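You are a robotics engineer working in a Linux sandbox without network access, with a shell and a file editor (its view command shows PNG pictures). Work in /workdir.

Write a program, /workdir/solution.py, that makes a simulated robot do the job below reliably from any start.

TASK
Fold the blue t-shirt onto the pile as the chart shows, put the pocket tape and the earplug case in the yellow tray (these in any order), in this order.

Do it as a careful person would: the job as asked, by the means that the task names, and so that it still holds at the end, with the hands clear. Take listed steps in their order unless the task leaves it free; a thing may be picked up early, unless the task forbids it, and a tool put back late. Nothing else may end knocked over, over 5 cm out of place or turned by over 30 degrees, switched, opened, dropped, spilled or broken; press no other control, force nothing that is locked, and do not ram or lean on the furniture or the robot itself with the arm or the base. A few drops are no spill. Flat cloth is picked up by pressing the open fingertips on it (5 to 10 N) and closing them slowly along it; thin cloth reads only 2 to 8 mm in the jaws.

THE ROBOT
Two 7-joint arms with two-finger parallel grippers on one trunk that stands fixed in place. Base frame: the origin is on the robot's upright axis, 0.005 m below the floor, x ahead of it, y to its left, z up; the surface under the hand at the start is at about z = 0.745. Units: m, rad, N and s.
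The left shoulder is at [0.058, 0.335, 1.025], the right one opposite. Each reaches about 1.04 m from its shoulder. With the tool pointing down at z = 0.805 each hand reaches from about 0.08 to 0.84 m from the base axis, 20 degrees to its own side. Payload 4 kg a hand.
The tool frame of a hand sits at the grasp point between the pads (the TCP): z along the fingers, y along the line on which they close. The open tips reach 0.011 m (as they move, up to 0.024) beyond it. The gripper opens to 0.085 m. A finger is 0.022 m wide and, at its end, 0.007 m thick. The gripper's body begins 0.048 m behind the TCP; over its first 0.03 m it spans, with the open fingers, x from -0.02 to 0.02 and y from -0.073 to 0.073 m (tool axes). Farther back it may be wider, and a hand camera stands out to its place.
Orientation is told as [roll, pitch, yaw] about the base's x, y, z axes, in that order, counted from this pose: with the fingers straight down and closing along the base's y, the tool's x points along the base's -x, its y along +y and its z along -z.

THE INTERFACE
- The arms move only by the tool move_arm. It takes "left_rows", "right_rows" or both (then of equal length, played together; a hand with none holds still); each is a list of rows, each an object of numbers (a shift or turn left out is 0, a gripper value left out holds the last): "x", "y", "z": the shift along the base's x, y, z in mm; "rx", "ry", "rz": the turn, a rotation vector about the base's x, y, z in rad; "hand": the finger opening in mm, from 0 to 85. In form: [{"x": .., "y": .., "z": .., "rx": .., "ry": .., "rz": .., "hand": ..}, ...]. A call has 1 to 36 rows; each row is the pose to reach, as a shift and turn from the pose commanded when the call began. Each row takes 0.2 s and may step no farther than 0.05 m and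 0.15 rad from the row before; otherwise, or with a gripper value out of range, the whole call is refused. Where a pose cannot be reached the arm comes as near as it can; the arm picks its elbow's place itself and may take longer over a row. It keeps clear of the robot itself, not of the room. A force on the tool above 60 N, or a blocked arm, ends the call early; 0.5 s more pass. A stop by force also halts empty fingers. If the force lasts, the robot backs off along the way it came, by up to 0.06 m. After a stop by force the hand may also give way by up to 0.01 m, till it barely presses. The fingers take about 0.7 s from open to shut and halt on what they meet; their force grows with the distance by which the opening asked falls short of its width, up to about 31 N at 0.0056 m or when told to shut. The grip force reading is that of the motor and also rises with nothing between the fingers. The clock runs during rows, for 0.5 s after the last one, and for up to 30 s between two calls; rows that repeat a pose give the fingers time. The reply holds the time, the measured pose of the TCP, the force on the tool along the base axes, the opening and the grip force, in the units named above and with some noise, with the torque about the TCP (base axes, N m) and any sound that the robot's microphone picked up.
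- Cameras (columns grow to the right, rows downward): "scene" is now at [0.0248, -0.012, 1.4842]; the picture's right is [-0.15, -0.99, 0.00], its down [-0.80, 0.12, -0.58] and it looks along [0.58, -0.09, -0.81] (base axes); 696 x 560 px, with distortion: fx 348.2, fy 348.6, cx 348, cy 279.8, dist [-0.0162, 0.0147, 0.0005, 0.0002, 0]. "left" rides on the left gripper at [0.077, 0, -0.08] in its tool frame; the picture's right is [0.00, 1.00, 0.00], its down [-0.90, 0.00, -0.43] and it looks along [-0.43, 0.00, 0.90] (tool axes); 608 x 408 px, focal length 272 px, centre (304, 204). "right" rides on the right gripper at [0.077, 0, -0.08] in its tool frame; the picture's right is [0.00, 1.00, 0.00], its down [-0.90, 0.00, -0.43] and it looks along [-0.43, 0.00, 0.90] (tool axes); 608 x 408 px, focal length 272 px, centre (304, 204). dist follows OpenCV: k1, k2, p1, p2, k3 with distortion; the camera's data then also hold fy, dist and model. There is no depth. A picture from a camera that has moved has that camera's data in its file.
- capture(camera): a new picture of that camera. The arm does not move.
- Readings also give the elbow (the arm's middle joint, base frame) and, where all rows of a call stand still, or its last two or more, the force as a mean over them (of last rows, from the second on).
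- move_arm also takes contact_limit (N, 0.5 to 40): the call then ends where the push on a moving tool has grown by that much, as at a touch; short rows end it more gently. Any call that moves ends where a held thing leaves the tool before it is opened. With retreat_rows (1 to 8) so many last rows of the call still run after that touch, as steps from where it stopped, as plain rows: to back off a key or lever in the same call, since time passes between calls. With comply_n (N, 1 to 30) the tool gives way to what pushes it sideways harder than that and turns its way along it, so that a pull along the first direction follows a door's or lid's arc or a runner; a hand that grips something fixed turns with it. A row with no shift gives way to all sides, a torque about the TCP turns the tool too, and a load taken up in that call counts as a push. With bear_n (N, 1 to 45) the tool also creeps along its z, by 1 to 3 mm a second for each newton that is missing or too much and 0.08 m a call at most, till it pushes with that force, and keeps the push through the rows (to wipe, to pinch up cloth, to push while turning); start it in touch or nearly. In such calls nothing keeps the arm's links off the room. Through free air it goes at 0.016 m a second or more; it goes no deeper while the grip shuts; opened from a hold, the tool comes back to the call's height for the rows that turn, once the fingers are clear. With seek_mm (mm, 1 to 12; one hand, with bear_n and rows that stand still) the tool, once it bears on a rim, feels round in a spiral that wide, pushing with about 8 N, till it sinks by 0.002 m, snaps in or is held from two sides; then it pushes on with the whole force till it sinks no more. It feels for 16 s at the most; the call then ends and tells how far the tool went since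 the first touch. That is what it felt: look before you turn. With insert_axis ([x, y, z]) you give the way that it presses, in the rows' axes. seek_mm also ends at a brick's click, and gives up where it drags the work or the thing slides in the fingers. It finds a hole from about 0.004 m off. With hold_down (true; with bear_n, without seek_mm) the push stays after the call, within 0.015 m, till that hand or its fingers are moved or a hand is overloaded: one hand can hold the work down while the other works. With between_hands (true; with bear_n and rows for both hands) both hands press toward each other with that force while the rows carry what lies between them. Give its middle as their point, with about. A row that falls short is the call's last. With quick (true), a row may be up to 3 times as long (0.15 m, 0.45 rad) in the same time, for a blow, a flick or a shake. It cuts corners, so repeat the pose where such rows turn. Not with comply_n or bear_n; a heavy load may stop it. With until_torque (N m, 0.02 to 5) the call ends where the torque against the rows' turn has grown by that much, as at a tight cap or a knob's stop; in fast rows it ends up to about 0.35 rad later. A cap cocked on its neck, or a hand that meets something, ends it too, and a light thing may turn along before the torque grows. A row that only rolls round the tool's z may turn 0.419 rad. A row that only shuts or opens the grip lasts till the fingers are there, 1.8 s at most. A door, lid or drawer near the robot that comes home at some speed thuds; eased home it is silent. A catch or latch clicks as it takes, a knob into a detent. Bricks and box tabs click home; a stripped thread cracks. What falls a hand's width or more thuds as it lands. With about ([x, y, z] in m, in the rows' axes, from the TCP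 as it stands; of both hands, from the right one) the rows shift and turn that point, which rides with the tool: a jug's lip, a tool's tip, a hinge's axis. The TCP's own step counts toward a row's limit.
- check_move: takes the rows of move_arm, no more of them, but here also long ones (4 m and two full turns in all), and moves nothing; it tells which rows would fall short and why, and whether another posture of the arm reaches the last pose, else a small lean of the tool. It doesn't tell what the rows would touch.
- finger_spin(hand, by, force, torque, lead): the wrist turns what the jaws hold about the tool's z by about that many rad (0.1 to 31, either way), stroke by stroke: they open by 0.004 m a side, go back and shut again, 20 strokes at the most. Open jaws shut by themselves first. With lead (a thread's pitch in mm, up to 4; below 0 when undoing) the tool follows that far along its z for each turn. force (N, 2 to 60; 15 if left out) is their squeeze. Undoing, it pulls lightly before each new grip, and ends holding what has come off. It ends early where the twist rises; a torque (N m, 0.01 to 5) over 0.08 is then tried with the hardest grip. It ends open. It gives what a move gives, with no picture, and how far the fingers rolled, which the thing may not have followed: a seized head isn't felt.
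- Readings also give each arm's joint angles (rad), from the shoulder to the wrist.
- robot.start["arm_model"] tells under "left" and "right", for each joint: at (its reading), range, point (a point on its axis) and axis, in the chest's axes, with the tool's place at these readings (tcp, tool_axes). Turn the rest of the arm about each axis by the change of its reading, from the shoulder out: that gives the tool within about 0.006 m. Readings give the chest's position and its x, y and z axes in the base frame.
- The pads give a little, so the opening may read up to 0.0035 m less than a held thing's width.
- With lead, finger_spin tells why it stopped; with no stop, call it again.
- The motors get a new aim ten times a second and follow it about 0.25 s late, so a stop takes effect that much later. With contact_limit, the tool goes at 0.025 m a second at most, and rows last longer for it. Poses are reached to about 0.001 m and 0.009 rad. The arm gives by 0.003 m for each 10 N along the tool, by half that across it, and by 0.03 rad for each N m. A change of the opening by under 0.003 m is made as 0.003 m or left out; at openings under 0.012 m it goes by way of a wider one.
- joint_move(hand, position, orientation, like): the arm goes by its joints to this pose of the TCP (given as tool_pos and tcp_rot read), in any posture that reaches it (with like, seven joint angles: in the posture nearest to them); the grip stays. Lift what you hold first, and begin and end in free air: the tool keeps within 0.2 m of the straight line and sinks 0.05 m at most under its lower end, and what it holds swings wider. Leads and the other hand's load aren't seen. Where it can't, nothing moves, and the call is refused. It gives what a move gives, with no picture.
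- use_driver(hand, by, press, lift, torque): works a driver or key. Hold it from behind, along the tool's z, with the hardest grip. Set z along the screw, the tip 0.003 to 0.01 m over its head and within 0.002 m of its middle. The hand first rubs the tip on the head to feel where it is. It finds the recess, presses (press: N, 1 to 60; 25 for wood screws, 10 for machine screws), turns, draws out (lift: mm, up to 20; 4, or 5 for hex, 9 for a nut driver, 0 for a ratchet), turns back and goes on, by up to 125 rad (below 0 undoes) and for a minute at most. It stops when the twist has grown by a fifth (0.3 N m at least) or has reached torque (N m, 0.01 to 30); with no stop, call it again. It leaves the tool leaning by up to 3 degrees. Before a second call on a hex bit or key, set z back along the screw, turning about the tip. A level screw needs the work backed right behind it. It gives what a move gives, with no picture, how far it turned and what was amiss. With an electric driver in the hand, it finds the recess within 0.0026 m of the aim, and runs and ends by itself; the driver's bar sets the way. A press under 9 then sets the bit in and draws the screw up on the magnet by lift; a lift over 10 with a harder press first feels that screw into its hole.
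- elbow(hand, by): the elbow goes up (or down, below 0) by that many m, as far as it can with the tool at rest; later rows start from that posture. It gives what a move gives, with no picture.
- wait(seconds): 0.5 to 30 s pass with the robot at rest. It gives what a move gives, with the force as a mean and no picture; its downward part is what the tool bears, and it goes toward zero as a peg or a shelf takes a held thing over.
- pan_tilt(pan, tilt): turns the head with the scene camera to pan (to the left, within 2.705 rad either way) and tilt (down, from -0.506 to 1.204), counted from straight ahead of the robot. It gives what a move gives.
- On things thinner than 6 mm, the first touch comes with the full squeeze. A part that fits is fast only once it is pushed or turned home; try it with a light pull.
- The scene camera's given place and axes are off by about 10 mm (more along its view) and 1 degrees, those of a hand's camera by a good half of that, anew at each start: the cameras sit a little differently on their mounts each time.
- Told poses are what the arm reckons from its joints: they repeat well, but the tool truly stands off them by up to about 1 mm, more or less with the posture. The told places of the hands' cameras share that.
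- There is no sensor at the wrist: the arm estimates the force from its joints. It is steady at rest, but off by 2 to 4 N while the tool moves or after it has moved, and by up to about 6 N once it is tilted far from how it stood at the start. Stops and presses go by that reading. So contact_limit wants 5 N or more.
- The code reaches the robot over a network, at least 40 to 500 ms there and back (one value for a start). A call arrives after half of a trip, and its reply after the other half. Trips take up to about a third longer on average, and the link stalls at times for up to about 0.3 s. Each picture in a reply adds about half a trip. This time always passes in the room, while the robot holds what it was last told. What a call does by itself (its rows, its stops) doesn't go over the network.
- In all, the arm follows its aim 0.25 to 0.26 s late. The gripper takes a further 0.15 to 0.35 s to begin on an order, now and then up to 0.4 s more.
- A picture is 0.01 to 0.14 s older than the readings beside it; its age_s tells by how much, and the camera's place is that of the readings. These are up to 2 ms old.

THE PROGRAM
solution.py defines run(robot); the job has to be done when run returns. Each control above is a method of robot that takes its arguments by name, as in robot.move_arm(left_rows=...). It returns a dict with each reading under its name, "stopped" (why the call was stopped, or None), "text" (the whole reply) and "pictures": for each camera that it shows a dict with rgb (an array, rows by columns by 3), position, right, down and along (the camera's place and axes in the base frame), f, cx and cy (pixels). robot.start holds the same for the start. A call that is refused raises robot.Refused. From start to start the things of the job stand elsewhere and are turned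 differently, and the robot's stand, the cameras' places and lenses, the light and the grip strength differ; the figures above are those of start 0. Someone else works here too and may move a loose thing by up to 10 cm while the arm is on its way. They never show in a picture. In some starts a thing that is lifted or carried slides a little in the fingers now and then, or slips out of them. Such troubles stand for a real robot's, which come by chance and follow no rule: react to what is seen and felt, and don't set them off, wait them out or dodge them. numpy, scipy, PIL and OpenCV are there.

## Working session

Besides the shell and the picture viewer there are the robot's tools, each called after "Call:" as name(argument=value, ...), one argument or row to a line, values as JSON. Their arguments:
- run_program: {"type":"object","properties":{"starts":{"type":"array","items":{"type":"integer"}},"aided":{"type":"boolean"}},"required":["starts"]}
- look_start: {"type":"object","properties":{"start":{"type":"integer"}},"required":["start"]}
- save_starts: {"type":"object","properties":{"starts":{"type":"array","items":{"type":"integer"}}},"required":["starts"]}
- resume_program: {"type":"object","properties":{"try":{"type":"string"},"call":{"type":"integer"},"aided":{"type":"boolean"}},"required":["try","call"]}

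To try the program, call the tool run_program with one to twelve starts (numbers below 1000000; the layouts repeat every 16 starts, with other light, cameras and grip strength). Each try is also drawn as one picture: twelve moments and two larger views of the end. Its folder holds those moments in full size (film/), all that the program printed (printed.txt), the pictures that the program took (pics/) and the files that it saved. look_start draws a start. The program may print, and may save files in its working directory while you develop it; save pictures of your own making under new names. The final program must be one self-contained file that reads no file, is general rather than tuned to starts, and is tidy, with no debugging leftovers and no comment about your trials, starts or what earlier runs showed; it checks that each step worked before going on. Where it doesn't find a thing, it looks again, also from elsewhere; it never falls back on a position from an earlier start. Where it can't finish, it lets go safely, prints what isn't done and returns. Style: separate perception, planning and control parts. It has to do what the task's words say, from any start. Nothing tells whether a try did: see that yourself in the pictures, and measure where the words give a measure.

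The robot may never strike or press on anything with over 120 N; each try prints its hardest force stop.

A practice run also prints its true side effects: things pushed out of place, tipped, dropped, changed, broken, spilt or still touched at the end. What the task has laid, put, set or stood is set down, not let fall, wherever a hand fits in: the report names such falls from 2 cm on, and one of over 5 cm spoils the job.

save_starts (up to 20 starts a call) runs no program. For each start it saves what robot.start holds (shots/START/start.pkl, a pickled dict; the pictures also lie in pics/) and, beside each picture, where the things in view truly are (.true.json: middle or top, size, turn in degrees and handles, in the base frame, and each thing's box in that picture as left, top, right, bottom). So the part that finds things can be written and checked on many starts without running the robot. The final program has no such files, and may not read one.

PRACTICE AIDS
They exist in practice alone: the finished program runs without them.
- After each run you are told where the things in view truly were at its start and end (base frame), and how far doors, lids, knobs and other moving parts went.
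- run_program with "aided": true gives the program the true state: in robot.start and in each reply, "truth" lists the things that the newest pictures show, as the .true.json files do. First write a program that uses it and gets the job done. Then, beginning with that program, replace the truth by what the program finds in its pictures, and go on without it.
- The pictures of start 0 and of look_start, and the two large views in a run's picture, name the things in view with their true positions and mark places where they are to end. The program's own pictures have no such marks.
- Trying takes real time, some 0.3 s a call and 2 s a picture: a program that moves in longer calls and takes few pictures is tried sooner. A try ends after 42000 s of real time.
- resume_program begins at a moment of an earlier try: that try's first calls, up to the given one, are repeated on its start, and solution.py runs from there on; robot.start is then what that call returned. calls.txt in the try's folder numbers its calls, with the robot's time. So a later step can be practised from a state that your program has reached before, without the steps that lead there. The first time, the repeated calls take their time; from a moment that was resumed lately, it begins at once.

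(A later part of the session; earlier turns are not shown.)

View /tmp/a.png

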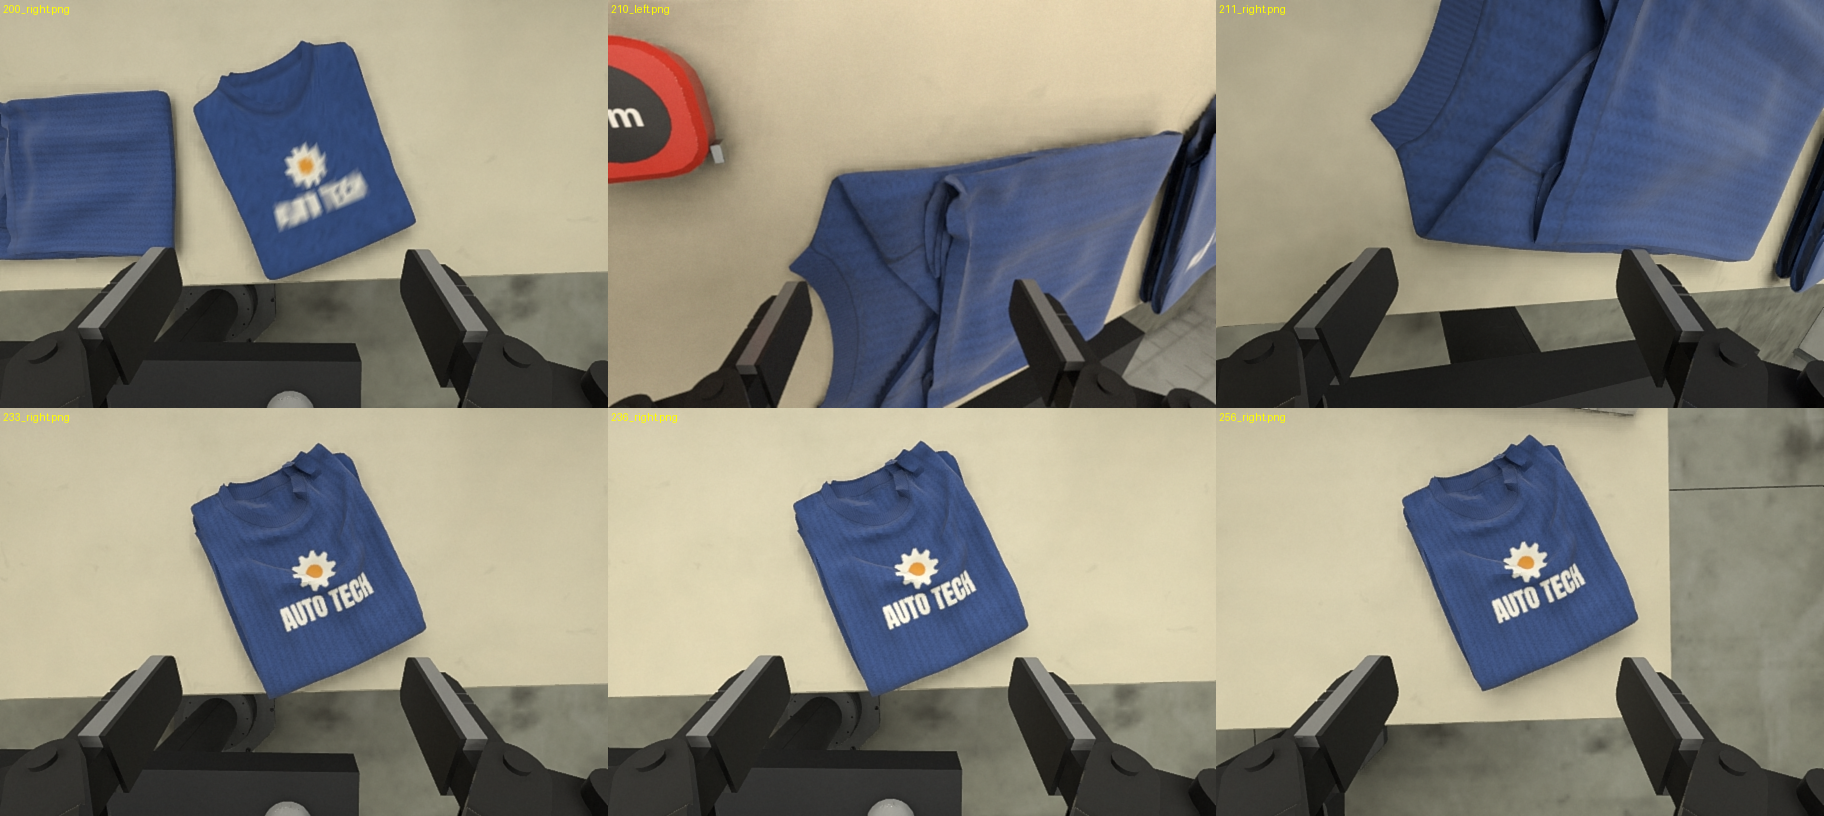

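```bash
cd /workdir && cat src/a_*.py src/c_*.py
```

```text
"""Folds a t-shirt onto its pile, then puts the pocket tape and the earplug case in the tray.

Both hands meet only over the front left of the table. So the tray and the small things
are set aside, the shirt is folded there and the pile is drawn next to it; the pile and
the tray go back to their places before the tray is filled.
"""
from dataclasses import dataclass, replace
from itertools import chain

import cv2
import numpy as np
from scipy import ndimage
from scipy.optimize import least_squares
from scipy.spatial.transform import Rotation

HANDS = ("left", "right")
UP = np.array([0.0, 0.0, 1.0])
NOMINAL_GROUND = 0.745


class Unfinished(Exception):
    """A step did not work and cannot be made good."""


def vec(*values):
    return np.array(values, float)


def unit(v):
    return np.asarray(v, float) / np.linalg.norm(v)


def toward(angle):
    """The level unit vector at this bearing."""
    return vec(np.cos(angle), np.sin(angle))


def bearing(v):
    return float(np.arctan2(v[1], v[0]))


def left_of(v):
    return vec(-v[1], v[0])


def wrap(angle, period=2 * np.pi):
    return (angle + period / 2) % period - period / 2


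def at_height(xy, z):
    """Level points, one or many, with a height added."""
    xy = np.asarray(xy, float)[..., :2]
    return np.concatenate([xy, np.full(xy.shape[:-1] + (1,), z)], axis=-1)


def turn(rotvec):
    return Rotation.from_rotvec(rotvec).as_matrix()


def turn_between(first, second):
    """The rotation vector that takes one orientation to another."""
    return Rotation.from_matrix(second @ first.T).as_rotvec()


# ======================================================================================
# Planning: grips, paths and free places, from geometry alone
# ======================================================================================

OPEN = 0.085
TIP_BEYOND_TCP = 0.024
FINGER_WIDTH, FINGER_THICKNESS = 0.022, 0.007
PLY = 0.004
LEAST_GRIP = {1: 0.0007, 2: 0.0017, 4: 0.0067}  # width of the shut jaws, by the plies in them
STROKE_HEIGHT = {1: 0.004, 2: 0.009, 4: 0.036}  # by the plies on the table: a lower stroke drags them
RELEASE_OPENING = {1: 0.016, 2: 0.02, 4: 0.04}  # by the plies in the jaws: in a narrower gap they jam
EDGE_GAP = 0.008
MOST_LEAN = 1.0


def tip_shortening(opening):
    """The fingers swing, so open tips reach less far than shut ones."""
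    return float(np.interp(opening, [0.0, 0.02, 0.04, 0.06, 0.075, OPEN], [0.0, 0.0006, 0.0025, 0.006, 0.0097, 0.013]))


@dataclass(frozen=True)
class Pose:
    """A hand by the point between its shut fingertips and the bearing of its camera side.

    The fingers close across the heading. They point down, swung toward the heading by
    `lean` and to the left of it by `tilt`."""
    tip: np.ndarray
    heading: float
    opening: float = OPEN
    lean: float = 0.0
    tilt: float = 0.0

    def axes(self):
        swing = Rotation.from_euler("ZXY", [self.heading, self.tilt, -self.lean])
        return swing.as_matrix() @ np.diag([1.0, -1.0, -1.0])

    def moved(self, by=(0.0, 0.0), up=0.0, **changes):
        return replace(self, tip=self.tip + at_height(by, up), **changes)

    def blend(self, other, share):
        def mix(name):
            return getattr(self, name) + (getattr(other, name) - getattr(self, name)) * share
        return Pose(mix("tip"), mix("heading"), other.opening, mix("lean"), mix("tilt"))


class Reach:
    """What one arm can reach: its wrist stays between two spheres about the shoulder."""

    def __init__(self, model, chest):
        joints = np.array(model["point"]) + chest
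        self.shoulder = at_height(joints[0], joints[1][2])
        self.upper_arm, self.forearm = np.linalg.norm(joints[[3, 5]] - joints[[1, 3]], axis=1)
        self.hand_length = np.linalg.norm(model["tcp"] + chest - joints[5]) + TIP_BEYOND_TCP
        self.longest = self.upper_arm + self.forearm - 0.018
        self.shortest = np.linalg.norm(vec(self.upper_arm, 0) + self.forearm * toward(model["range"][3][1])) + 0.022

    def bearing_of(self, point):
        return bearing(point[:2] - self.shoulder[:2])

    def span(self, tip, axes):
        """From the shoulder to the wrist."""
        return tip - axes[:, 2] * self.hand_length - self.shoulder

    def holds(self, tip, axes):
        return self.shortest <= np.linalg.norm(self.span(tip, axes)) <= self.longest

    def leaning(self, pose):
        """The pose with the least lean that is within reach, or None."""
        poses = (replace(pose, lean=lean) for lean in sorted(np.arange(-0.3, MOST_LEAN, 0.02), key=abs))
        return next((p for p in poses if self.holds(p.tip, p.axes())), None)

    def tool_frame(self, pose):
        """TCP and axes of a pose; the fingers swing in or out as far as the reach demands."""
        axes = pose.axes()
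        hinge = unit(np.cross(axes[:, 2], pose.tip - self.shoulder))
        nudge = turn(hinge * 0.004 * np.sign(np.linalg.norm(self.span(pose.tip, axes)) - self.shortest))
        for _ in range(300):
            if self.holds(pose.tip, axes):
                break
            axes = nudge @ axes
        return pose.tip - axes[:, 2] * TIP_BEYOND_TCP, axes

    def resting(self, pose, height):
        """The pose raised or lowered so that its lowest fingertip corner is at this height."""
        x, y, z = np.abs(self.tool_frame(pose)[1][2])
        below = x * FINGER_WIDTH / 2 + y * (pose.opening / 2 + FINGER_THICKNESS) - z * tip_shortening(pose.opening)
        return replace(pose, tip=at_height(pose.tip, height + below))

    def posture(self, pose, swivel):
        """Joint angles for a pose, with the elbow swung outward from straight up by `swivel`."""
        side, axes = -np.sign(self.shoulder[1]), self.tool_frame(pose)[1]
        span = self.span(pose.tip, axes)
        cosine = (span @ span - self.upper_arm ** 2 - self.forearm ** 2) / (2 * self.upper_arm * self.forearm)
        bend = np.arccos(np.clip(cosine, -1, 1))
        hinge = turn(unit(span) * side * swivel) @ unit(np.cross(UP, span))
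        upper = turn(-hinge * bearing(vec(self.upper_arm, 0) + self.forearm * toward(bend))) @ unit(span)
        shoulder = np.column_stack([np.cross(hinge, upper), hinge, upper])
        wrist = (turn(hinge * bend) @ shoulder).T @ axes @ turn(UP * np.pi)
        first, last = Rotation.from_matrix([shoulder, wrist]).as_euler("ZYZ")
        return vec(*first, bend, *last) * vec(side, 1, -side, 1, -side, 1, -side)

    def rest_pose(self):
        """Out of the way and out of the scene camera's sight."""
        return Pose(at_height(self.shoulder[:2] + vec(0.33, 0.2 * np.sign(self.shoulder[1])), NOMINAL_GROUND + 0.3), 0.0)

    def heading_along(self, point, direction):
        """Of the two headings along a line, the one that faces away from the shoulder."""
        return self.bearing_of(point) + wrap(bearing(direction) - self.bearing_of(point), np.pi)


def viewing_pose(camera, lean):
    """The pose that puts the hand camera here; leaning, it sees all round what is below it."""
    pose = Pose(np.zeros(3), 0.0, lean=lean)
    return replace(pose, tip=camera + pose.axes() @ (UP * TIP_BEYOND_TCP - CAMERA_IN_TOOL))


@dataclass(frozen=True)
class Edge:
    """An edge of the shirt that both hands take, with the depth of each try at a corner.

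    Directions are told along and across the shirt."""
    name: str
    outward: tuple
    corners: dict
    plies: int
    depths: tuple
    lean_cost: float
    crossed_arms: bool = False


NEAR_SIDE = Edge("near side", (0, -1), {"left": (0.27, -1), "right": (-1, -1)},
                 plies=1, depths=(0.026, 0.034, 0.042), lean_cost=3)
FAR_SIDE = Edge("far side", (0, 1), {"left": (0.27, 1), "right": (-1, 1)},
                plies=1, depths=(0.028, 0.036, 0.044), lean_cost=3)
HEM = Edge("hem", (-1, 0), {"left": (-1, -1), "right": (-1, 1)},
           plies=2, depths=(0.03, 0.038, 0.046), lean_cost=12, crossed_arms=True)
SHOULDERS = Edge("shoulders", (1, 0), {"left": (0.7, 1), "right": (0.7, -1)},
                 plies=4, depths=(0.115,), lean_cost=12)


@dataclass(frozen=True)
class Fold:
    """How an edge is carried over: the roundness of its arch, the station on it at which the
    shirt is drawn along, and the plies that lie under each hand at the end.

    It comes down from one side by `swerve`, so that a corner hanging from it is laid inward."""
    edge: Edge
    roundness: float
    drawn_at: int
    landing_plies: dict
    swerve: float = 0.0


NEAR_FOLD = Fold(NEAR_SIDE, roundness=1.45, drawn_at=2, landing_plies={"left": 2, "right": 2})
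FAR_FOLD = Fold(FAR_SIDE, roundness=1.45, drawn_at=2, landing_plies={"left": 3, "right": 2})
HEM_FOLD = Fold(HEM, roundness=1.25, drawn_at=0, landing_plies={"left": 4, "right": 4}, swerve=0.022)
SAG = 0.009  # what the near fold loses because its edge hangs slack while it is drawn
HEM_SETBACK = 0.075  # behind the shoulders: the hem creeps forward when the shirt is turned over


@dataclass(frozen=True)
class Bite:
    """A grip on the cloth's edge next to a corner.

    One finger stands on the cloth at `anchor`; the other comes from beyond the edge, from
    the side `outward`, and turns a strip of width `depth` up between the pads."""
    corner: np.ndarray
    corner_points: np.ndarray
    outward: np.ndarray
    depth: float
    plies: int
    anchor: np.ndarray = None

    def fitted(self, outline, within=0.07):
        """This bite placed on an outline, or None if the corner is not there."""
        corner, sideways = corner_near(outline, self.corner, self.corner_points, within), left_of(self.outward)
        if corner is None:
            return None
        near = outline[np.linalg.norm(outline - corner, axis=1) < within]
        out, side = (near - corner) @ self.outward, (near - corner) @ sideways
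        stretch = FINGER_WIDTH + 0.007 * self.plies
        span = np.clip(side[out > -self.depth], -stretch, stretch)
        middle = (span.min() + span.max()) / 2
        edge = out[np.abs(side - middle) < 0.012].max()
        return replace(self, corner=corner, anchor=corner + sideways * middle + self.outward * (edge - self.depth))

    def tilt(self, heading, opening):
        """The tilt at which the outer finger touches the table while the inner one stands on the cloth."""
        slope = (0.002 + 0.002 * self.plies) / (max(opening, 0.02) + FINGER_THICKNESS)
        return np.sign(left_of(toward(heading)) @ -self.outward) * slope

    def run_in(self):
        """How far the outer finger has to slide under the edge before the inner one is over its place."""
        return max(0.0, self.depth + EDGE_GAP - OPEN)

    def open_pose(self, reach, ground):
        """The open hand just over the edge, the inner finger raised for a run-in; None if that is out of reach."""
        opening = min(OPEN, self.depth + EDGE_GAP)
        middle = self.anchor + self.outward * (opening / 2 + self.run_in())
        heading = reach.heading_along(middle, left_of(self.outward))
        tilt = self.tilt(heading, opening) * (4 if self.run_in() else 1)
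        pose = reach.leaning(Pose(at_height(middle, ground + self.plies * PLY), heading, opening, tilt=tilt))
        if pose is None:
            return None
        to_heel = toward(heading) * np.clip(0.025 * pose.lean, -0.009, 0.009)
        return reach.resting(pose.moved(to_heel), ground + 0.002)

    def closing_path(self, start):
        """Shuts the hand slowly; the inner finger stays where it stands and the outer one on the table."""
        path = []
        if self.run_in():
            path = [start.moved(-self.outward * self.run_in() * share) for share in (1 / 3, 2 / 3, 1)]
            tilt = self.tilt(start.heading, OPEN)
            start = path[-1].moved(up=-abs(start.tilt - tilt) * (OPEN / 2 + FINGER_THICKNESS), tilt=tilt)
            path += [start] * 2
        gaps = [*np.arange(start.opening, 0.012, -0.006)[1:], 0.0, 0.0]
        return path + [start.moved(-self.outward * (start.opening - max(gap, self.plies * PLY)) / 2, opening=gap,
                                   tilt=self.tilt(start.heading, gap)) for gap in gaps]

    def fills(self, width):
        """Whether shut jaws of this width hold all the plies."""
        return width > LEAST_GRIP[self.plies]


def choose_bite(reach, shirt, edge, hand, ground):
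    """A bite as square to the edge as the reach allows: turned round the corner, the hand can lean."""
    corner_points = unit(shirt.point(*edge.corners[hand]))
    corner, options = farthest(shirt.outline, corner_points), []
    spare_reach = toward(reach.bearing_of(corner)) * 0.015
    for swing in np.radians(np.arange(-55, 56, 5)):
        outward = toward(bearing(shirt.point(*edge.outward)) + swing)
        if outward @ corner_points > 0.55:
            bite = Bite(corner, corner_points, outward, edge.depths[0], edge.plies).fitted(shirt.outline)
            pose = bite and bite.open_pose(reach, ground)
            if pose:
                at_limit = replace(bite, anchor=bite.anchor + spare_reach).open_pose(reach, ground) is None
                options.append(((at_limit, swing ** 2 + edge.lean_cost * pose.lean ** 2), bite))
    if not options:
        raise Unfinished(f"a corner of the {edge.name} is out of reach")
    return min(options, key=lambda option: option[0])[1]


def way_into_reach(reach, shirt):
    """How far the shirt has to go to the right for the right hand to take it by the near shoulder."""
    ahead, aside = farthest(shirt.outline, shirt.point(*SHOULDERS.corners["right"])) - reach.shoulder[:2]
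    return aside - np.sqrt(max(0.0, 0.63 ** 2 - ahead ** 2))


def crease_of(shirt, edge, remaining):
    """Where, counted toward an edge, the crease lies that leaves so much of the shirt."""
    return remaining - shirt.edge(-edge.outward[0], -edge.outward[1])


def hands_needed(shirt, edge, remaining):
    """The hands whose corners of an edge still lie beyond its crease."""
    crease = crease_of(shirt, edge, remaining)
    corners = {hand: farthest(shirt.outline, shirt.point(*edge.corners[hand])) for hand in HANDS}
    hands = [hand for hand in HANDS if corners[hand] @ shirt.point(*edge.outward) > crease + 0.04]
    same_corner = np.linalg.norm(corners["left"] - corners["right"]) < 0.15
    return hands[-1:] if same_corner else hands


def mirrored(vector, normal):
    return vector - 2 * (vector @ normal) * normal


def arch(angle, roundness):
    """A point on an arch of unit size, between a gable (roundness 1) and a half circle (2)."""
    c, s = np.cos(angle), abs(np.sin(angle))
    return vec(c, s) / (abs(c) ** roundness + s ** roundness) ** (1 / roundness)


def fold_path(reach, start, normal, crease, height, fold):
    """Carries a gripped edge over the crease; the hand turns and leans as the edge does on its way."""
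    half = (crease - start.tip[:2] @ normal) * normal
    edge = toward(start.heading)
    path = [start.moved(up=0.022)]
    for share in np.linspace(0, 1, 17)[1:]:
        back, high = arch(np.pi * share, fold.roundness)
        shift = half * (1 - back) + left_of(normal) * fold.swerve * np.interp(share, [0.5, 0.8, 0.88, 1], [0, 1, 1, 0])
        rise = high * (np.linalg.norm(half) - 0.004) + share * (height - start.tip[2])
        turned = turn(at_height(-left_of(normal), 0) * np.pi * share) @ at_height(edge, 0)
        path.append(start.moved(shift, rise, heading=start.heading + wrap(bearing(turned) - start.heading),
                                lean=min(MOST_LEAN, start.lean + np.arcsin(turned[2])), tilt=start.tilt * (1 - share)))
    return path[:-1] + [reach.resting(path[-1], height)]


def landing_corrections(planned, wanted, normal):
    """Shifts that bring carried corners to where they are wanted, without stretching the edge between them."""
    errors = {hand: wanted[hand] - planned[hand] for hand in planned}
    across = np.mean(list(errors.values()), axis=0) @ left_of(normal) * left_of(normal)
    return {hand: error @ normal * normal + across for hand, error in errors.items()}


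def smoothing_path(reach, start, outward, bite, height):
    """Strokes the strip that stands between the opened pads flat with the inner finger."""
    begun = start.moved(outward * 0.005)
    low = reach.resting(replace(begun, tilt=0.0), height)
    end = low.moved(outward * (bite.depth - bite.run_in() / 2 + 0.004))
    return [begun, low.moved(outward * 0.008), end, end.moved(outward * 0.004, 0.012), end.moved(outward * 0.004, 0.05)]


def crease_landing(bundle, pile):
    """Where the crease has to come down for the folded shirt to lie in the middle of the pile."""
    return pile.bottom_middle() + pile.point((pile.length - bundle.length) / 2 + 0.008, -0.005)


def turn_over_path(start, bundle, landing, collar_side, pile_top):
    """Lifts the folded shirt by its open end, turns it and lays it print up on the pile.

    The crease is hung in front of the pile and drawn over its edge, so that it cannot curl under."""
    crease, ground = bundle.bottom_middle(), start.tip[2]
    length, across = (start.tip[:2] - crease) @ np.column_stack([bundle.up, bundle.right])
    swing = wrap(bearing(-collar_side) - bearing(bundle.up))
    hanging = pile_top + length
    stations = [(crease, 0.8 * length, ground + 0.4 * length, 0.0),
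                (crease, 0.5 * length, ground + 0.85 * length, 0.1),
                (crease, 0.2 * length, hanging + 0.03, 0.4),
                (landing, 0.05, hanging + 0.03, 1.0),
                (landing, 0.05, hanging - 0.03, 1.0)]
    for angle in np.linspace(np.pi / 2, 0, 9):
        laid, high = arch(angle, 1.6)
        stations.append((landing, -laid * (length - 0.035 * high), pile_top + 0.026 + high * (length - 0.059), 1.0))
    path = []
    for foot, along, height, share in stations:
        up = toward(bearing(bundle.up) + swing * share)
        path.append(replace(start, tip=at_height(foot + up * along - left_of(up) * across, height),
                            heading=start.heading + swing * share, tilt=0.0))
    return path


def patting_path(reach, pile, pile_top):
    """The open fingertips pat the shirt where it is thickest: over the sleeves and at the crease."""
    path = []
    for spot in ((0.04, 0.0), (0.0, -0.05), (0.0, 0.05), (-0.05, 0.06), (-0.05, -0.06), (-0.15, -0.07), (-0.15, 0.07)):
        pose = Pose(at_height(pile.middle() + pile.point(*spot), pile_top), bearing(pile.up))
        pat = reach.resting(pose, pile_top + 3.5 * PLY)
        path += [pat.moved(up=0.04), pat, pat.moved(up=0.04)]
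    return path


def plan_push(reach, pile, home, ground):
    """One stretch of the pile's way home: the hand's poses, and where the pile's middle will be.

    Two fingertips push its foot on a line through its middle, so that it turns only with the hand."""
    way = home.middle() - pile.middle()
    inward, depth = max((pile.right, pile.width), (pile.up, pile.length), key=lambda side: side[0] @ way)
    slant = np.clip(wrap(bearing(way) - bearing(inward)), -0.5, 0.5)
    direction = toward(bearing(inward) + slant)
    distance = np.clip(way @ direction, 0.001, 0.19)
    swing = np.clip(wrap(bearing(home.up) - bearing(pile.up)), -0.7 * distance, 0.7 * distance)
    aside = -depth / 2 * np.tan(slant) - 0.014 * swing / distance

    def pose(share, gap):
        heading = bearing(inward) + swing * share
        spot = pile.middle() + direction * distance * share
        spot += left_of(toward(heading)) * aside - toward(heading) * (depth / 2 + gap)
        return reach.resting(Pose(at_height(spot, ground), heading, 0.08, lean=0.22), ground + 0.003)
    return [pose(0, 0.04), pose(0, 0.008), pose(1, 0.008), pose(1, 0.04)], pile.middle() + direction * distance


def gap_between(first, second):
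    """The least distance between two convex footprints; below zero if they overlap."""
    edges = np.vstack([np.roll(shape, 1, axis=0) - shape for shape in (first, second)])
    normals = np.array([left_of(unit(edge)) for edge in edges]).T
    a, b = first @ normals, second @ normals
    return max((a.min(axis=0) - b.max(axis=0)).max(), (b.min(axis=0) - a.max(axis=0)).max())


def finger_room(box, closing):
    """The footprint of the open fingers round a small thing."""
    return Box(box.middle, closing, np.ptp(box.corners() @ closing) + 0.055, 0.028).corners()


def choose_closing(box, obstacles):
    """The line to close on: across the thing's width, unless the other way is clearly freer."""
    def room(closing):
        return min([0.012] + [gap_between(finger_room(box, closing), o) for o in obstacles])
    across = left_of(box.along)
    return box.along if room(box.along) > room(across) + 0.002 else across


def tray_grip(reach, tray, route, ground):
    """The hand astride the tray's left wall, leaning enough to reach all along the route."""
    heading = reach.heading_along(tray.middle, tray.along)
    wall = tray.middle + left_of(toward(heading)) * (TRAY.width - TRAY_WALL) / 2 - toward(heading) * 0.04
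    grip = Pose(at_height(wall, ground + 0.012), heading, 0.028)
    poses = [reach.leaning(grip.moved(place - tray.middle)) for place in [tray.middle] + route]
    if not all(poses):
        raise Unfinished("the tray is out of reach")
    return reach.resting(replace(grip, lean=max(pose.lean for pose in poses)), ground + 0.01)


def sliding_route(box, target, table, obstacles):
    """The way to slide a thing, straight or with one bend, that keeps best clear of the others."""
    back = max(table.from_front(box.middle), table.from_front(target))
    routes = [[target]] + [[table.point(back, left), target] for left in np.arange(0.1, 0.3, 0.01)]

    def room(route):
        shapes = [box.corners() + place - box.middle for place in [box.middle] + route]
        return min([0.025] + [gap_between(hull(a, b), o) for a, b in zip(shapes, shapes[1:]) for o in obstacles])
    return max(routes, key=room)


def parking_place(box, closing, table, from_front, obstacles):
    """A free spot for a small thing on a line across the table, as near its left edge as can be."""
    along = table.away if abs(box.along @ closing) > 0.7 else table.left
    spots = [replace(box, middle=table.point(from_front, left), along=along) for left in np.arange(0.04, 0.13, 0.003)]

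    def room(spot):
        shape = hull(spot.corners(), finger_room(spot, table.away))
        return min([0.008] + [gap_between(shape, o) for o in obstacles])
    return max(spots, key=room)
```

Call:
run_program(
  starts=[112,113,114,115,116,117,118,119,120,121,122,127],
)

```text
start 112: the program ran to its end; ended at 561 s after 263 calls; force stops 0; side effects: none; picture: runs/058_start112/film.png
truly, at the start (base frame, m): blue t-shirt middle [0.732, -0.195, 0.751], its own corners (two of the hem, then the upper outer ends) [[0.981, -0.563, 0.75], [0.484, -0.563, 0.75], [0.37, -0.013, 0.75], [1.094, -0.013, 0.75]], the middle of its top edge [0.732, 0.118, 0.75], 100% lying open; pocket tape middle [0.387, 0.184, 0.762], turned -173.0 degrees; yellow tray top [0.537, 0.229, 0.753], turned -90.0 degrees; earplug case middle [0.394, 0.355, 0.759], turned 70.0 degrees; yellow tray middle [0.537, 0.229, 0.764], turned -90.0 degrees
truly, at the end (base frame, m): blue t-shirt middle [0.55, -0.758, 0.799], its own corners (two of the hem, then the upper outer ends) [[0.678, -0.714, 0.804], [0.653, -0.825, 0.8], [0.569, -0.683, 0.802], [0.63, -0.842, 0.799]], the middle of its top edge [0.724, -0.74, 0.789], 26% lying open; pocket tape middle [0.512, 0.23, 0.766], turned 0.0 degrees; yellow tray top [0.541, 0.23, 0.753], turned -90.0 degrees; earplug case middle [0.571, 0.266, 0.763], turned 40.0 degrees; folded t-shirt middle [0.582, -0.756, 0.778], turned -85.0 degrees; folded t-shirt middle [0.598, -0.755, 0.758], turned -87.0 degrees

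start 113: the program ran to its end; ended at 515 s after 258 calls; force stops 0; side effects: none; picture: runs/058_start113/film.png
truly, at the start (base frame, m): blue t-shirt middle [0.723, -0.247, 0.747], its own corners (two of the hem, then the upper outer ends) [[0.937, -0.636, 0.747], [0.442, -0.59, 0.747], [0.379, -0.033, 0.746], [1.1, -0.099, 0.746]], the middle of its top edge [0.751, 0.065, 0.747], 100% lying open; pocket tape middle [0.423, 0.203, 0.758], turned -82.0 degrees; yellow tray top [0.567, 0.193, 0.749], turned -95.0 degrees; earplug case middle [0.41, 0.288, 0.755], turned -131.0 degrees; yellow tray middle [0.567, 0.193, 0.76], turned -95.0 degrees
truly, at the end (base frame, m): blue t-shirt middle [0.519, -0.769, 0.796], its own corners (two of the hem, then the upper outer ends) [[0.651, -0.756, 0.805], [0.638, -0.824, 0.802], [0.572, -0.702, 0.798], [0.551, -0.86, 0.794]], the middle of its top edge [0.688, -0.795, 0.791], 27% lying open; pocket tape middle [0.539, 0.194, 0.762], turned -9.0 degrees; yellow tray top [0.567, 0.192, 0.749], turned -94.0 degrees; earplug case middle [0.604, 0.188, 0.759], turned 175.0 degrees; folded t-shirt middle [0.54, -0.775, 0.774], turned -99.0 degrees; folded t-shirt middle [0.554, -0.788, 0.754], turned -101.0 degrees

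start 114: the program ran to its end; ended at 521 s after 262 calls; force stops 0; side effects: none; picture: runs/058_start114/film.png
truly, at the start (base frame, m): blue t-shirt middle [0.692, -0.173, 0.732], its own corners (two of the hem, then the upper outer ends) [[0.978, -0.513, 0.732], [0.483, -0.565, 0.732], [0.313, -0.03, 0.731], [1.033, 0.045, 0.731]], the middle of its top edge [0.659, 0.138, 0.732], 100% lying open; pocket tape middle [0.325, 0.132, 0.743], turned -55.0 degrees; yellow tray top [0.454, 0.229, 0.734], turned -84.0 degrees; earplug case middle [0.308, 0.324, 0.74], turned -105.0 degrees; yellow tray middle [0.454, 0.229, 0.745], turned -84.0 degrees
truly, at the end (base frame, m): blue t-shirt middle [0.564, -0.747, 0.78], its own corners (two of the hem, then the upper outer ends) [[0.685, -0.67, 0.778], [0.679, -0.802, 0.779], [0.588, -0.665, 0.784], [0.636, -0.812, 0.78]], the middle of its top edge [0.747, -0.721, 0.771], 29% lying open; pocket tape middle [0.422, 0.222, 0.747], turned 6.0 degrees; yellow tray top [0.454, 0.227, 0.734], turned -84.0 degrees; earplug case middle [0.492, 0.229, 0.744], turned -174.0 degrees; folded t-shirt middle [0.576, -0.737, 0.759], turned -81.0 degrees; folded t-shirt middle [0.593, -0.733, 0.739], turned -82.0 degrees

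start 115: the program ran to its end; ended at 565 s after 259 calls; force stops 0; side effects: none; picture: runs/058_start115/film.png
truly, at the start (base frame, m): blue t-shirt middle [0.739, -0.257, 0.747], its own corners (two of the hem, then the upper outer ends) [[0.997, -0.617, 0.746], [0.5, -0.63, 0.746], [0.372, -0.084, 0.746], [1.096, -0.065, 0.746]], the middle of its top edge [0.731, 0.056, 0.746], 100% lying open; pocket tape middle [0.382, 0.165, 0.757], turned -97.0 degrees; yellow tray top [0.533, 0.163, 0.748], turned -89.0 degrees; earplug case middle [0.39, 0.321, 0.754], turned 120.0 degrees; yellow tray middle [0.533, 0.163, 0.759], turned -89.0 degrees
truly, at the end (base frame, m): blue t-shirt middle [0.55, -0.853, 0.795], its own corners (two of the hem, then the upper outer ends) [[0.677, -0.783, 0.795], [0.679, -0.865, 0.791], [0.571, -0.776, 0.799], [0.614, -0.923, 0.793]], the middle of its top edge [0.727, -0.823, 0.785], 27% lying open; pocket tape middle [0.501, 0.16, 0.761], turned 3.0 degrees; yellow tray top [0.531, 0.162, 0.748], turned -88.0 degrees; earplug case middle [0.568, 0.162, 0.758], turned 2.0 degrees

start 116: the program ran to its end; ended at 558 s after 276 calls; force stops 0; side effects: none; picture: runs/058_start116/film.png
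truly, at the start (base frame, m): blue t-shirt middle [0.759, -0.153, 0.741], its own corners (two of the hem, then the upper outer ends) [[1.018, -0.513, 0.741], [0.521, -0.527, 0.741], [0.392, 0.019, 0.741], [1.116, 0.04, 0.74]], the middle of its top edge [0.75, 0.16, 0.741], 100% lying open; pocket tape middle [0.455, 0.119, 0.752], turned -89.0 degrees; yellow tray top [0.552, 0.266, 0.743], turned -88.0 degrees; earplug case middle [0.497, 0.417, 0.749], turned -22.0 degrees; yellow tray middle [0.552, 0.266, 0.754], turned -88.0 degrees
truly, at the end (base frame, m): blue t-shirt middle [0.561, -0.694, 0.79], its own corners (two of the hem, then the upper outer ends) [[0.697, -0.663, 0.795], [0.682, -0.727, 0.792], [0.589, -0.622, 0.793], [0.609, -0.779, 0.788]], the middle of its top edge [0.731, -0.703, 0.787], 27% lying open; pocket tape middle [0.522, 0.266, 0.756], turned 1.0 degrees; yellow tray top [0.553, 0.266, 0.743], turned -89.0 degrees; earplug case middle [0.611, 0.301, 0.766], turned 1.0 degrees; folded t-shirt middle [0.585, -0.702, 0.768], turned -88.0 degrees; folded t-shirt middle [0.602, -0.706, 0.748], turned -90.0 degrees; yellow tray middle [0.553, 0.266, 0.754], turned -89.0 degrees
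Not done: putting the tape and the case in the tray: the earplug case could not be gripped.

start 117: the program ran to its end; ended at 671 s after 270 calls; force stops 0; side effects: none; picture: runs/058_start117/film.png
truly, at the start (base frame, m): blue t-shirt middle [0.683, -0.281, 0.736], its own corners (two of the hem, then the upper outer ends) [[0.932, -0.647, 0.736], [0.435, -0.649, 0.736], [0.32, -0.1, 0.736], [1.044, -0.097, 0.735]], the middle of its top edge [0.682, 0.032, 0.736], 100% lying open; pocket tape middle [0.359, 0.125, 0.747], turned -89.0 degrees; yellow tray top [0.486, 0.143, 0.738], turned -90.0 degrees; earplug case middle [0.395, 0.287, 0.744], turned -93.0 degrees; yellow tray middle [0.486, 0.143, 0.749], turned -90.0 degrees
truly, at the end (base frame, m): blue t-shirt middle [0.492, -0.858, 0.784], its own corners (two of the hem, then the upper outer ends) [[0.616, -0.773, 0.782], [0.612, -0.897, 0.783], [0.494, -0.791, 0.791], [0.564, -0.917, 0.794]], the middle of its top edge [0.665, -0.816, 0.775], 28% lying open; pocket tape middle [0.453, 0.143, 0.751], turned -1.0 degrees; yellow tray top [0.486, 0.143, 0.738], turned -90.0 degrees; earplug case middle [0.522, 0.141, 0.748], turned -1.0 degrees

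start 118: the program ran to its end; ended at 587 s after 260 calls; force stops 0; side effects: none; picture: runs/058_start118/film.png
truly, at the start (base frame, m): blue t-shirt middle [0.732, -0.153, 0.739], its own corners (two of the hem, then the upper outer ends) [[0.989, -0.514, 0.739], [0.492, -0.526, 0.739], [0.366, 0.021, 0.739], [1.09, 0.038, 0.738]], the middle of its top edge [0.725, 0.16, 0.739], 100% lying open; pocket tape middle [0.396, 0.403, 0.75], turned 95.0 degrees; yellow tray top [0.527, 0.267, 0.741], turned -89.0 degrees; earplug case middle [0.382, 0.235, 0.747], turned -47.0 degrees; yellow tray middle [0.527, 0.267, 0.752], turned -89.0 degrees
truly, at the end (base frame, m): blue t-shirt middle [0.558, -0.74, 0.788], its own corners (two of the hem, then the upper outer ends) [[0.676, -0.669, 0.788], [0.661, -0.812, 0.788], [0.584, -0.662, 0.795], [0.634, -0.817, 0.788]], the middle of its top edge [0.738, -0.714, 0.784], 27% lying open; pocket tape middle [0.495, 0.266, 0.754], turned 2.0 degrees; yellow tray top [0.525, 0.266, 0.741], turned -89.0 degrees; earplug case middle [0.562, 0.268, 0.751], turned 1.0 degrees; folded t-shirt middle [0.582, -0.733, 0.766], turned -86.0 degrees; folded t-shirt middle [0.598, -0.734, 0.746], turned -88.0 degrees; yellow tray middle [0.525, 0.266, 0.752], turned -89.0 degrees

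start 119: the program ran to its end; ended at 532 s after 261 calls; force stops 0; side effects: none; picture: runs/058_start119/film.png
truly, at the start (base frame, m): blue t-shirt middle [0.683, -0.25, 0.748], its own corners (two of the hem, then the upper outer ends) [[0.912, -0.63, 0.748], [0.415, -0.604, 0.748], [0.331, -0.049, 0.747], [1.054, -0.087, 0.747]], the middle of its top edge [0.699, 0.063, 0.748], 100% lying open; pocket tape middle [0.365, 0.161, 0.759], turned 124.0 degrees; yellow tray top [0.51, 0.185, 0.75], turned -93.0 degrees; earplug case middle [0.355, 0.285, 0.756], turned 135.0 degrees; yellow tray middle [0.51, 0.185, 0.761], turned -93.0 degrees
truly, at the end (base frame, m): blue t-shirt middle [0.462, -0.836, 0.797], its own corners (two of the hem, then the upper outer ends) [[0.57, -0.732, 0.795], [0.566, -0.916, 0.798], [0.475, -0.773, 0.807], [0.523, -0.906, 0.796]], the middle of its top edge [0.644, -0.818, 0.787], 27% lying open; pocket tape middle [0.478, 0.187, 0.763], turned 174.0 degrees; yellow tray top [0.511, 0.185, 0.75], turned -93.0 degrees; earplug case middle [0.551, 0.183, 0.76], turned -2.0 degrees; folded t-shirt middle [0.483, -0.826, 0.775], turned -84.0 degrees; folded t-shirt middle [0.5, -0.819, 0.755], turned -86.0 degrees

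start 120: the program ran to its end; ended at 550 s after 259 calls; force stops 0; side effects: none; picture: runs/058_start120/film.png
truly, at the start (base frame, m): blue t-shirt middle [0.668, -0.274, 0.744], its own corners (two of the hem, then the upper outer ends) [[0.882, -0.663, 0.744], [0.387, -0.618, 0.744], [0.324, -0.06, 0.743], [1.045, -0.126, 0.743]], the middle of its top edge [0.696, 0.037, 0.744], 100% lying open; pocket tape middle [0.405, 0.045, 0.755], turned -56.0 degrees; yellow tray top [0.512, 0.166, 0.746], turned -95.0 degrees; earplug case middle [0.422, 0.3, 0.752], turned -6.0 degrees; yellow tray middle [0.512, 0.166, 0.757], turned -95.0 degrees
truly, at the end (base frame, m): blue t-shirt middle [0.489, -0.823, 0.793], its own corners (two of the hem, then the upper outer ends) [[0.614, -0.741, 0.792], [0.591, -0.903, 0.797], [0.518, -0.745, 0.795], [0.55, -0.897, 0.79]], the middle of its top edge [0.666, -0.815, 0.784], 27% lying open; pocket tape middle [0.481, 0.17, 0.759], turned -5.0 degrees; yellow tray top [0.512, 0.166, 0.746], turned -95.0 degrees; earplug case middle [0.546, 0.164, 0.756], turned -5.0 degrees; folded t-shirt middle [0.504, -0.817, 0.771], turned -88.0 degrees; folded t-shirt middle [0.521, -0.813, 0.751], turned -90.0 degrees

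start 121: the program ran to its end; ended at 580 s after 262 calls; force stops 0; side effects: none; picture: runs/058_start121/film.png
truly, at the start (base frame, m): blue t-shirt middle [0.7, -0.165, 0.744], its own corners (two of the hem, then the upper outer ends) [[0.971, -0.517, 0.743], [0.474, -0.547, 0.743], [0.328, -0.005, 0.743], [1.051, 0.039, 0.743]], the middle of its top edge [0.682, 0.147, 0.743], 100% lying open; pocket tape middle [0.357, 0.099, 0.754], turned -52.0 degrees; yellow tray top [0.48, 0.247, 0.745], turned -87.0 degrees; earplug case middle [0.383, 0.372, 0.751], turned -9.0 degrees; yellow tray middle [0.48, 0.247, 0.756], turned -87.0 degrees
truly, at the end (base frame, m): blue t-shirt middle [0.55, -0.742, 0.793], its own corners (two of the hem, then the upper outer ends) [[0.68, -0.684, 0.796], [0.64, -0.818, 0.791], [0.604, -0.672, 0.797], [0.613, -0.824, 0.798]], the middle of its top edge [0.715, -0.724, 0.782], 27% lying open; pocket tape middle [0.446, 0.249, 0.758], turned 5.0 degrees; yellow tray top [0.481, 0.249, 0.745], turned -87.0 degrees; earplug case middle [0.513, 0.253, 0.755], turned 3.0 degrees; folded t-shirt middle [0.571, -0.745, 0.771], turned -90.0 degrees; folded t-shirt middle [0.588, -0.755, 0.75], turned -92.0 degrees; yellow tray middle [0.481, 0.249, 0.756], turned -87.0 degrees

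start 122: the program ran to its end; ended at 504 s after 255 calls; force stops 0; side effects: none; picture: runs/058_start122/film.png
truly, at the start (base frame, m): blue t-shirt middle [0.769, -0.189, 0.746], its own corners (two of the hem, then the upper outer ends) [[1.022, -0.554, 0.746], [0.524, -0.559, 0.746], [0.406, -0.011, 0.745], [1.13, -0.003, 0.745]], the middle of its top edge [0.766, 0.124, 0.745], 100% lying open; pocket tape middle [0.483, 0.115, 0.757], turned -98.0 degrees; yellow tray top [0.57, 0.234, 0.748], turned -89.0 degrees; earplug case middle [0.405, 0.309, 0.754], turned -103.0 degrees; yellow tray middle [0.57, 0.234, 0.759], turned -89.0 degrees
truly, at the end (base frame, m): blue t-shirt middle [0.608, -0.747, 0.795], its own corners (two of the hem, then the upper outer ends) [[0.759, -0.729, 0.79], [0.679, -0.834, 0.797], [0.663, -0.689, 0.805], [0.643, -0.837, 0.795]], the middle of its top edge [0.784, -0.782, 0.785], 27% lying open; pocket tape middle [0.539, 0.232, 0.761], turned 0.0 degrees; yellow tray top [0.57, 0.232, 0.748], turned -90.0 degrees; earplug case middle [0.605, 0.232, 0.758], turned -180.0 degrees; folded t-shirt middle [0.625, -0.748, 0.773], turned -100.0 degrees

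start 127: the program ran to its end; ended at 639 s after 261 calls; force stops 0; side effects: none; picture: runs/058_start127/film.png
truly, at the start (base frame, m): blue t-shirt middle [0.719, -0.238, 0.752], its own corners (two of the hem, then the upper outer ends) [[0.982, -0.596, 0.752], [0.485, -0.615, 0.752], [0.351, -0.07, 0.751], [1.074, -0.042, 0.751]], the middle of its top edge [0.707, 0.075, 0.752], 100% lying open; pocket tape middle [0.35, 0.121, 0.763], turned -78.0 degrees; yellow tray top [0.508, 0.179, 0.754], turned -88.0 degrees; earplug case middle [0.445, 0.286, 0.76], turned 16.0 degrees; yellow tray middle [0.508, 0.179, 0.765], turned -88.0 degrees
truly, at the end (base frame, m): blue t-shirt middle [0.594, -0.817, 0.801], its own corners (two of the hem, then the upper outer ends) [[0.698, -0.725, 0.798], [0.718, -0.859, 0.799], [0.593, -0.735, 0.803], [0.681, -0.869, 0.808]], the middle of its top edge [0.752, -0.741, 0.791], 28% lying open; pocket tape middle [0.477, 0.178, 0.767], turned 4.0 degrees; yellow tray top [0.508, 0.179, 0.754], turned -88.0 degrees; earplug case middle [0.545, 0.18, 0.764], turned 2.0 degrees
```

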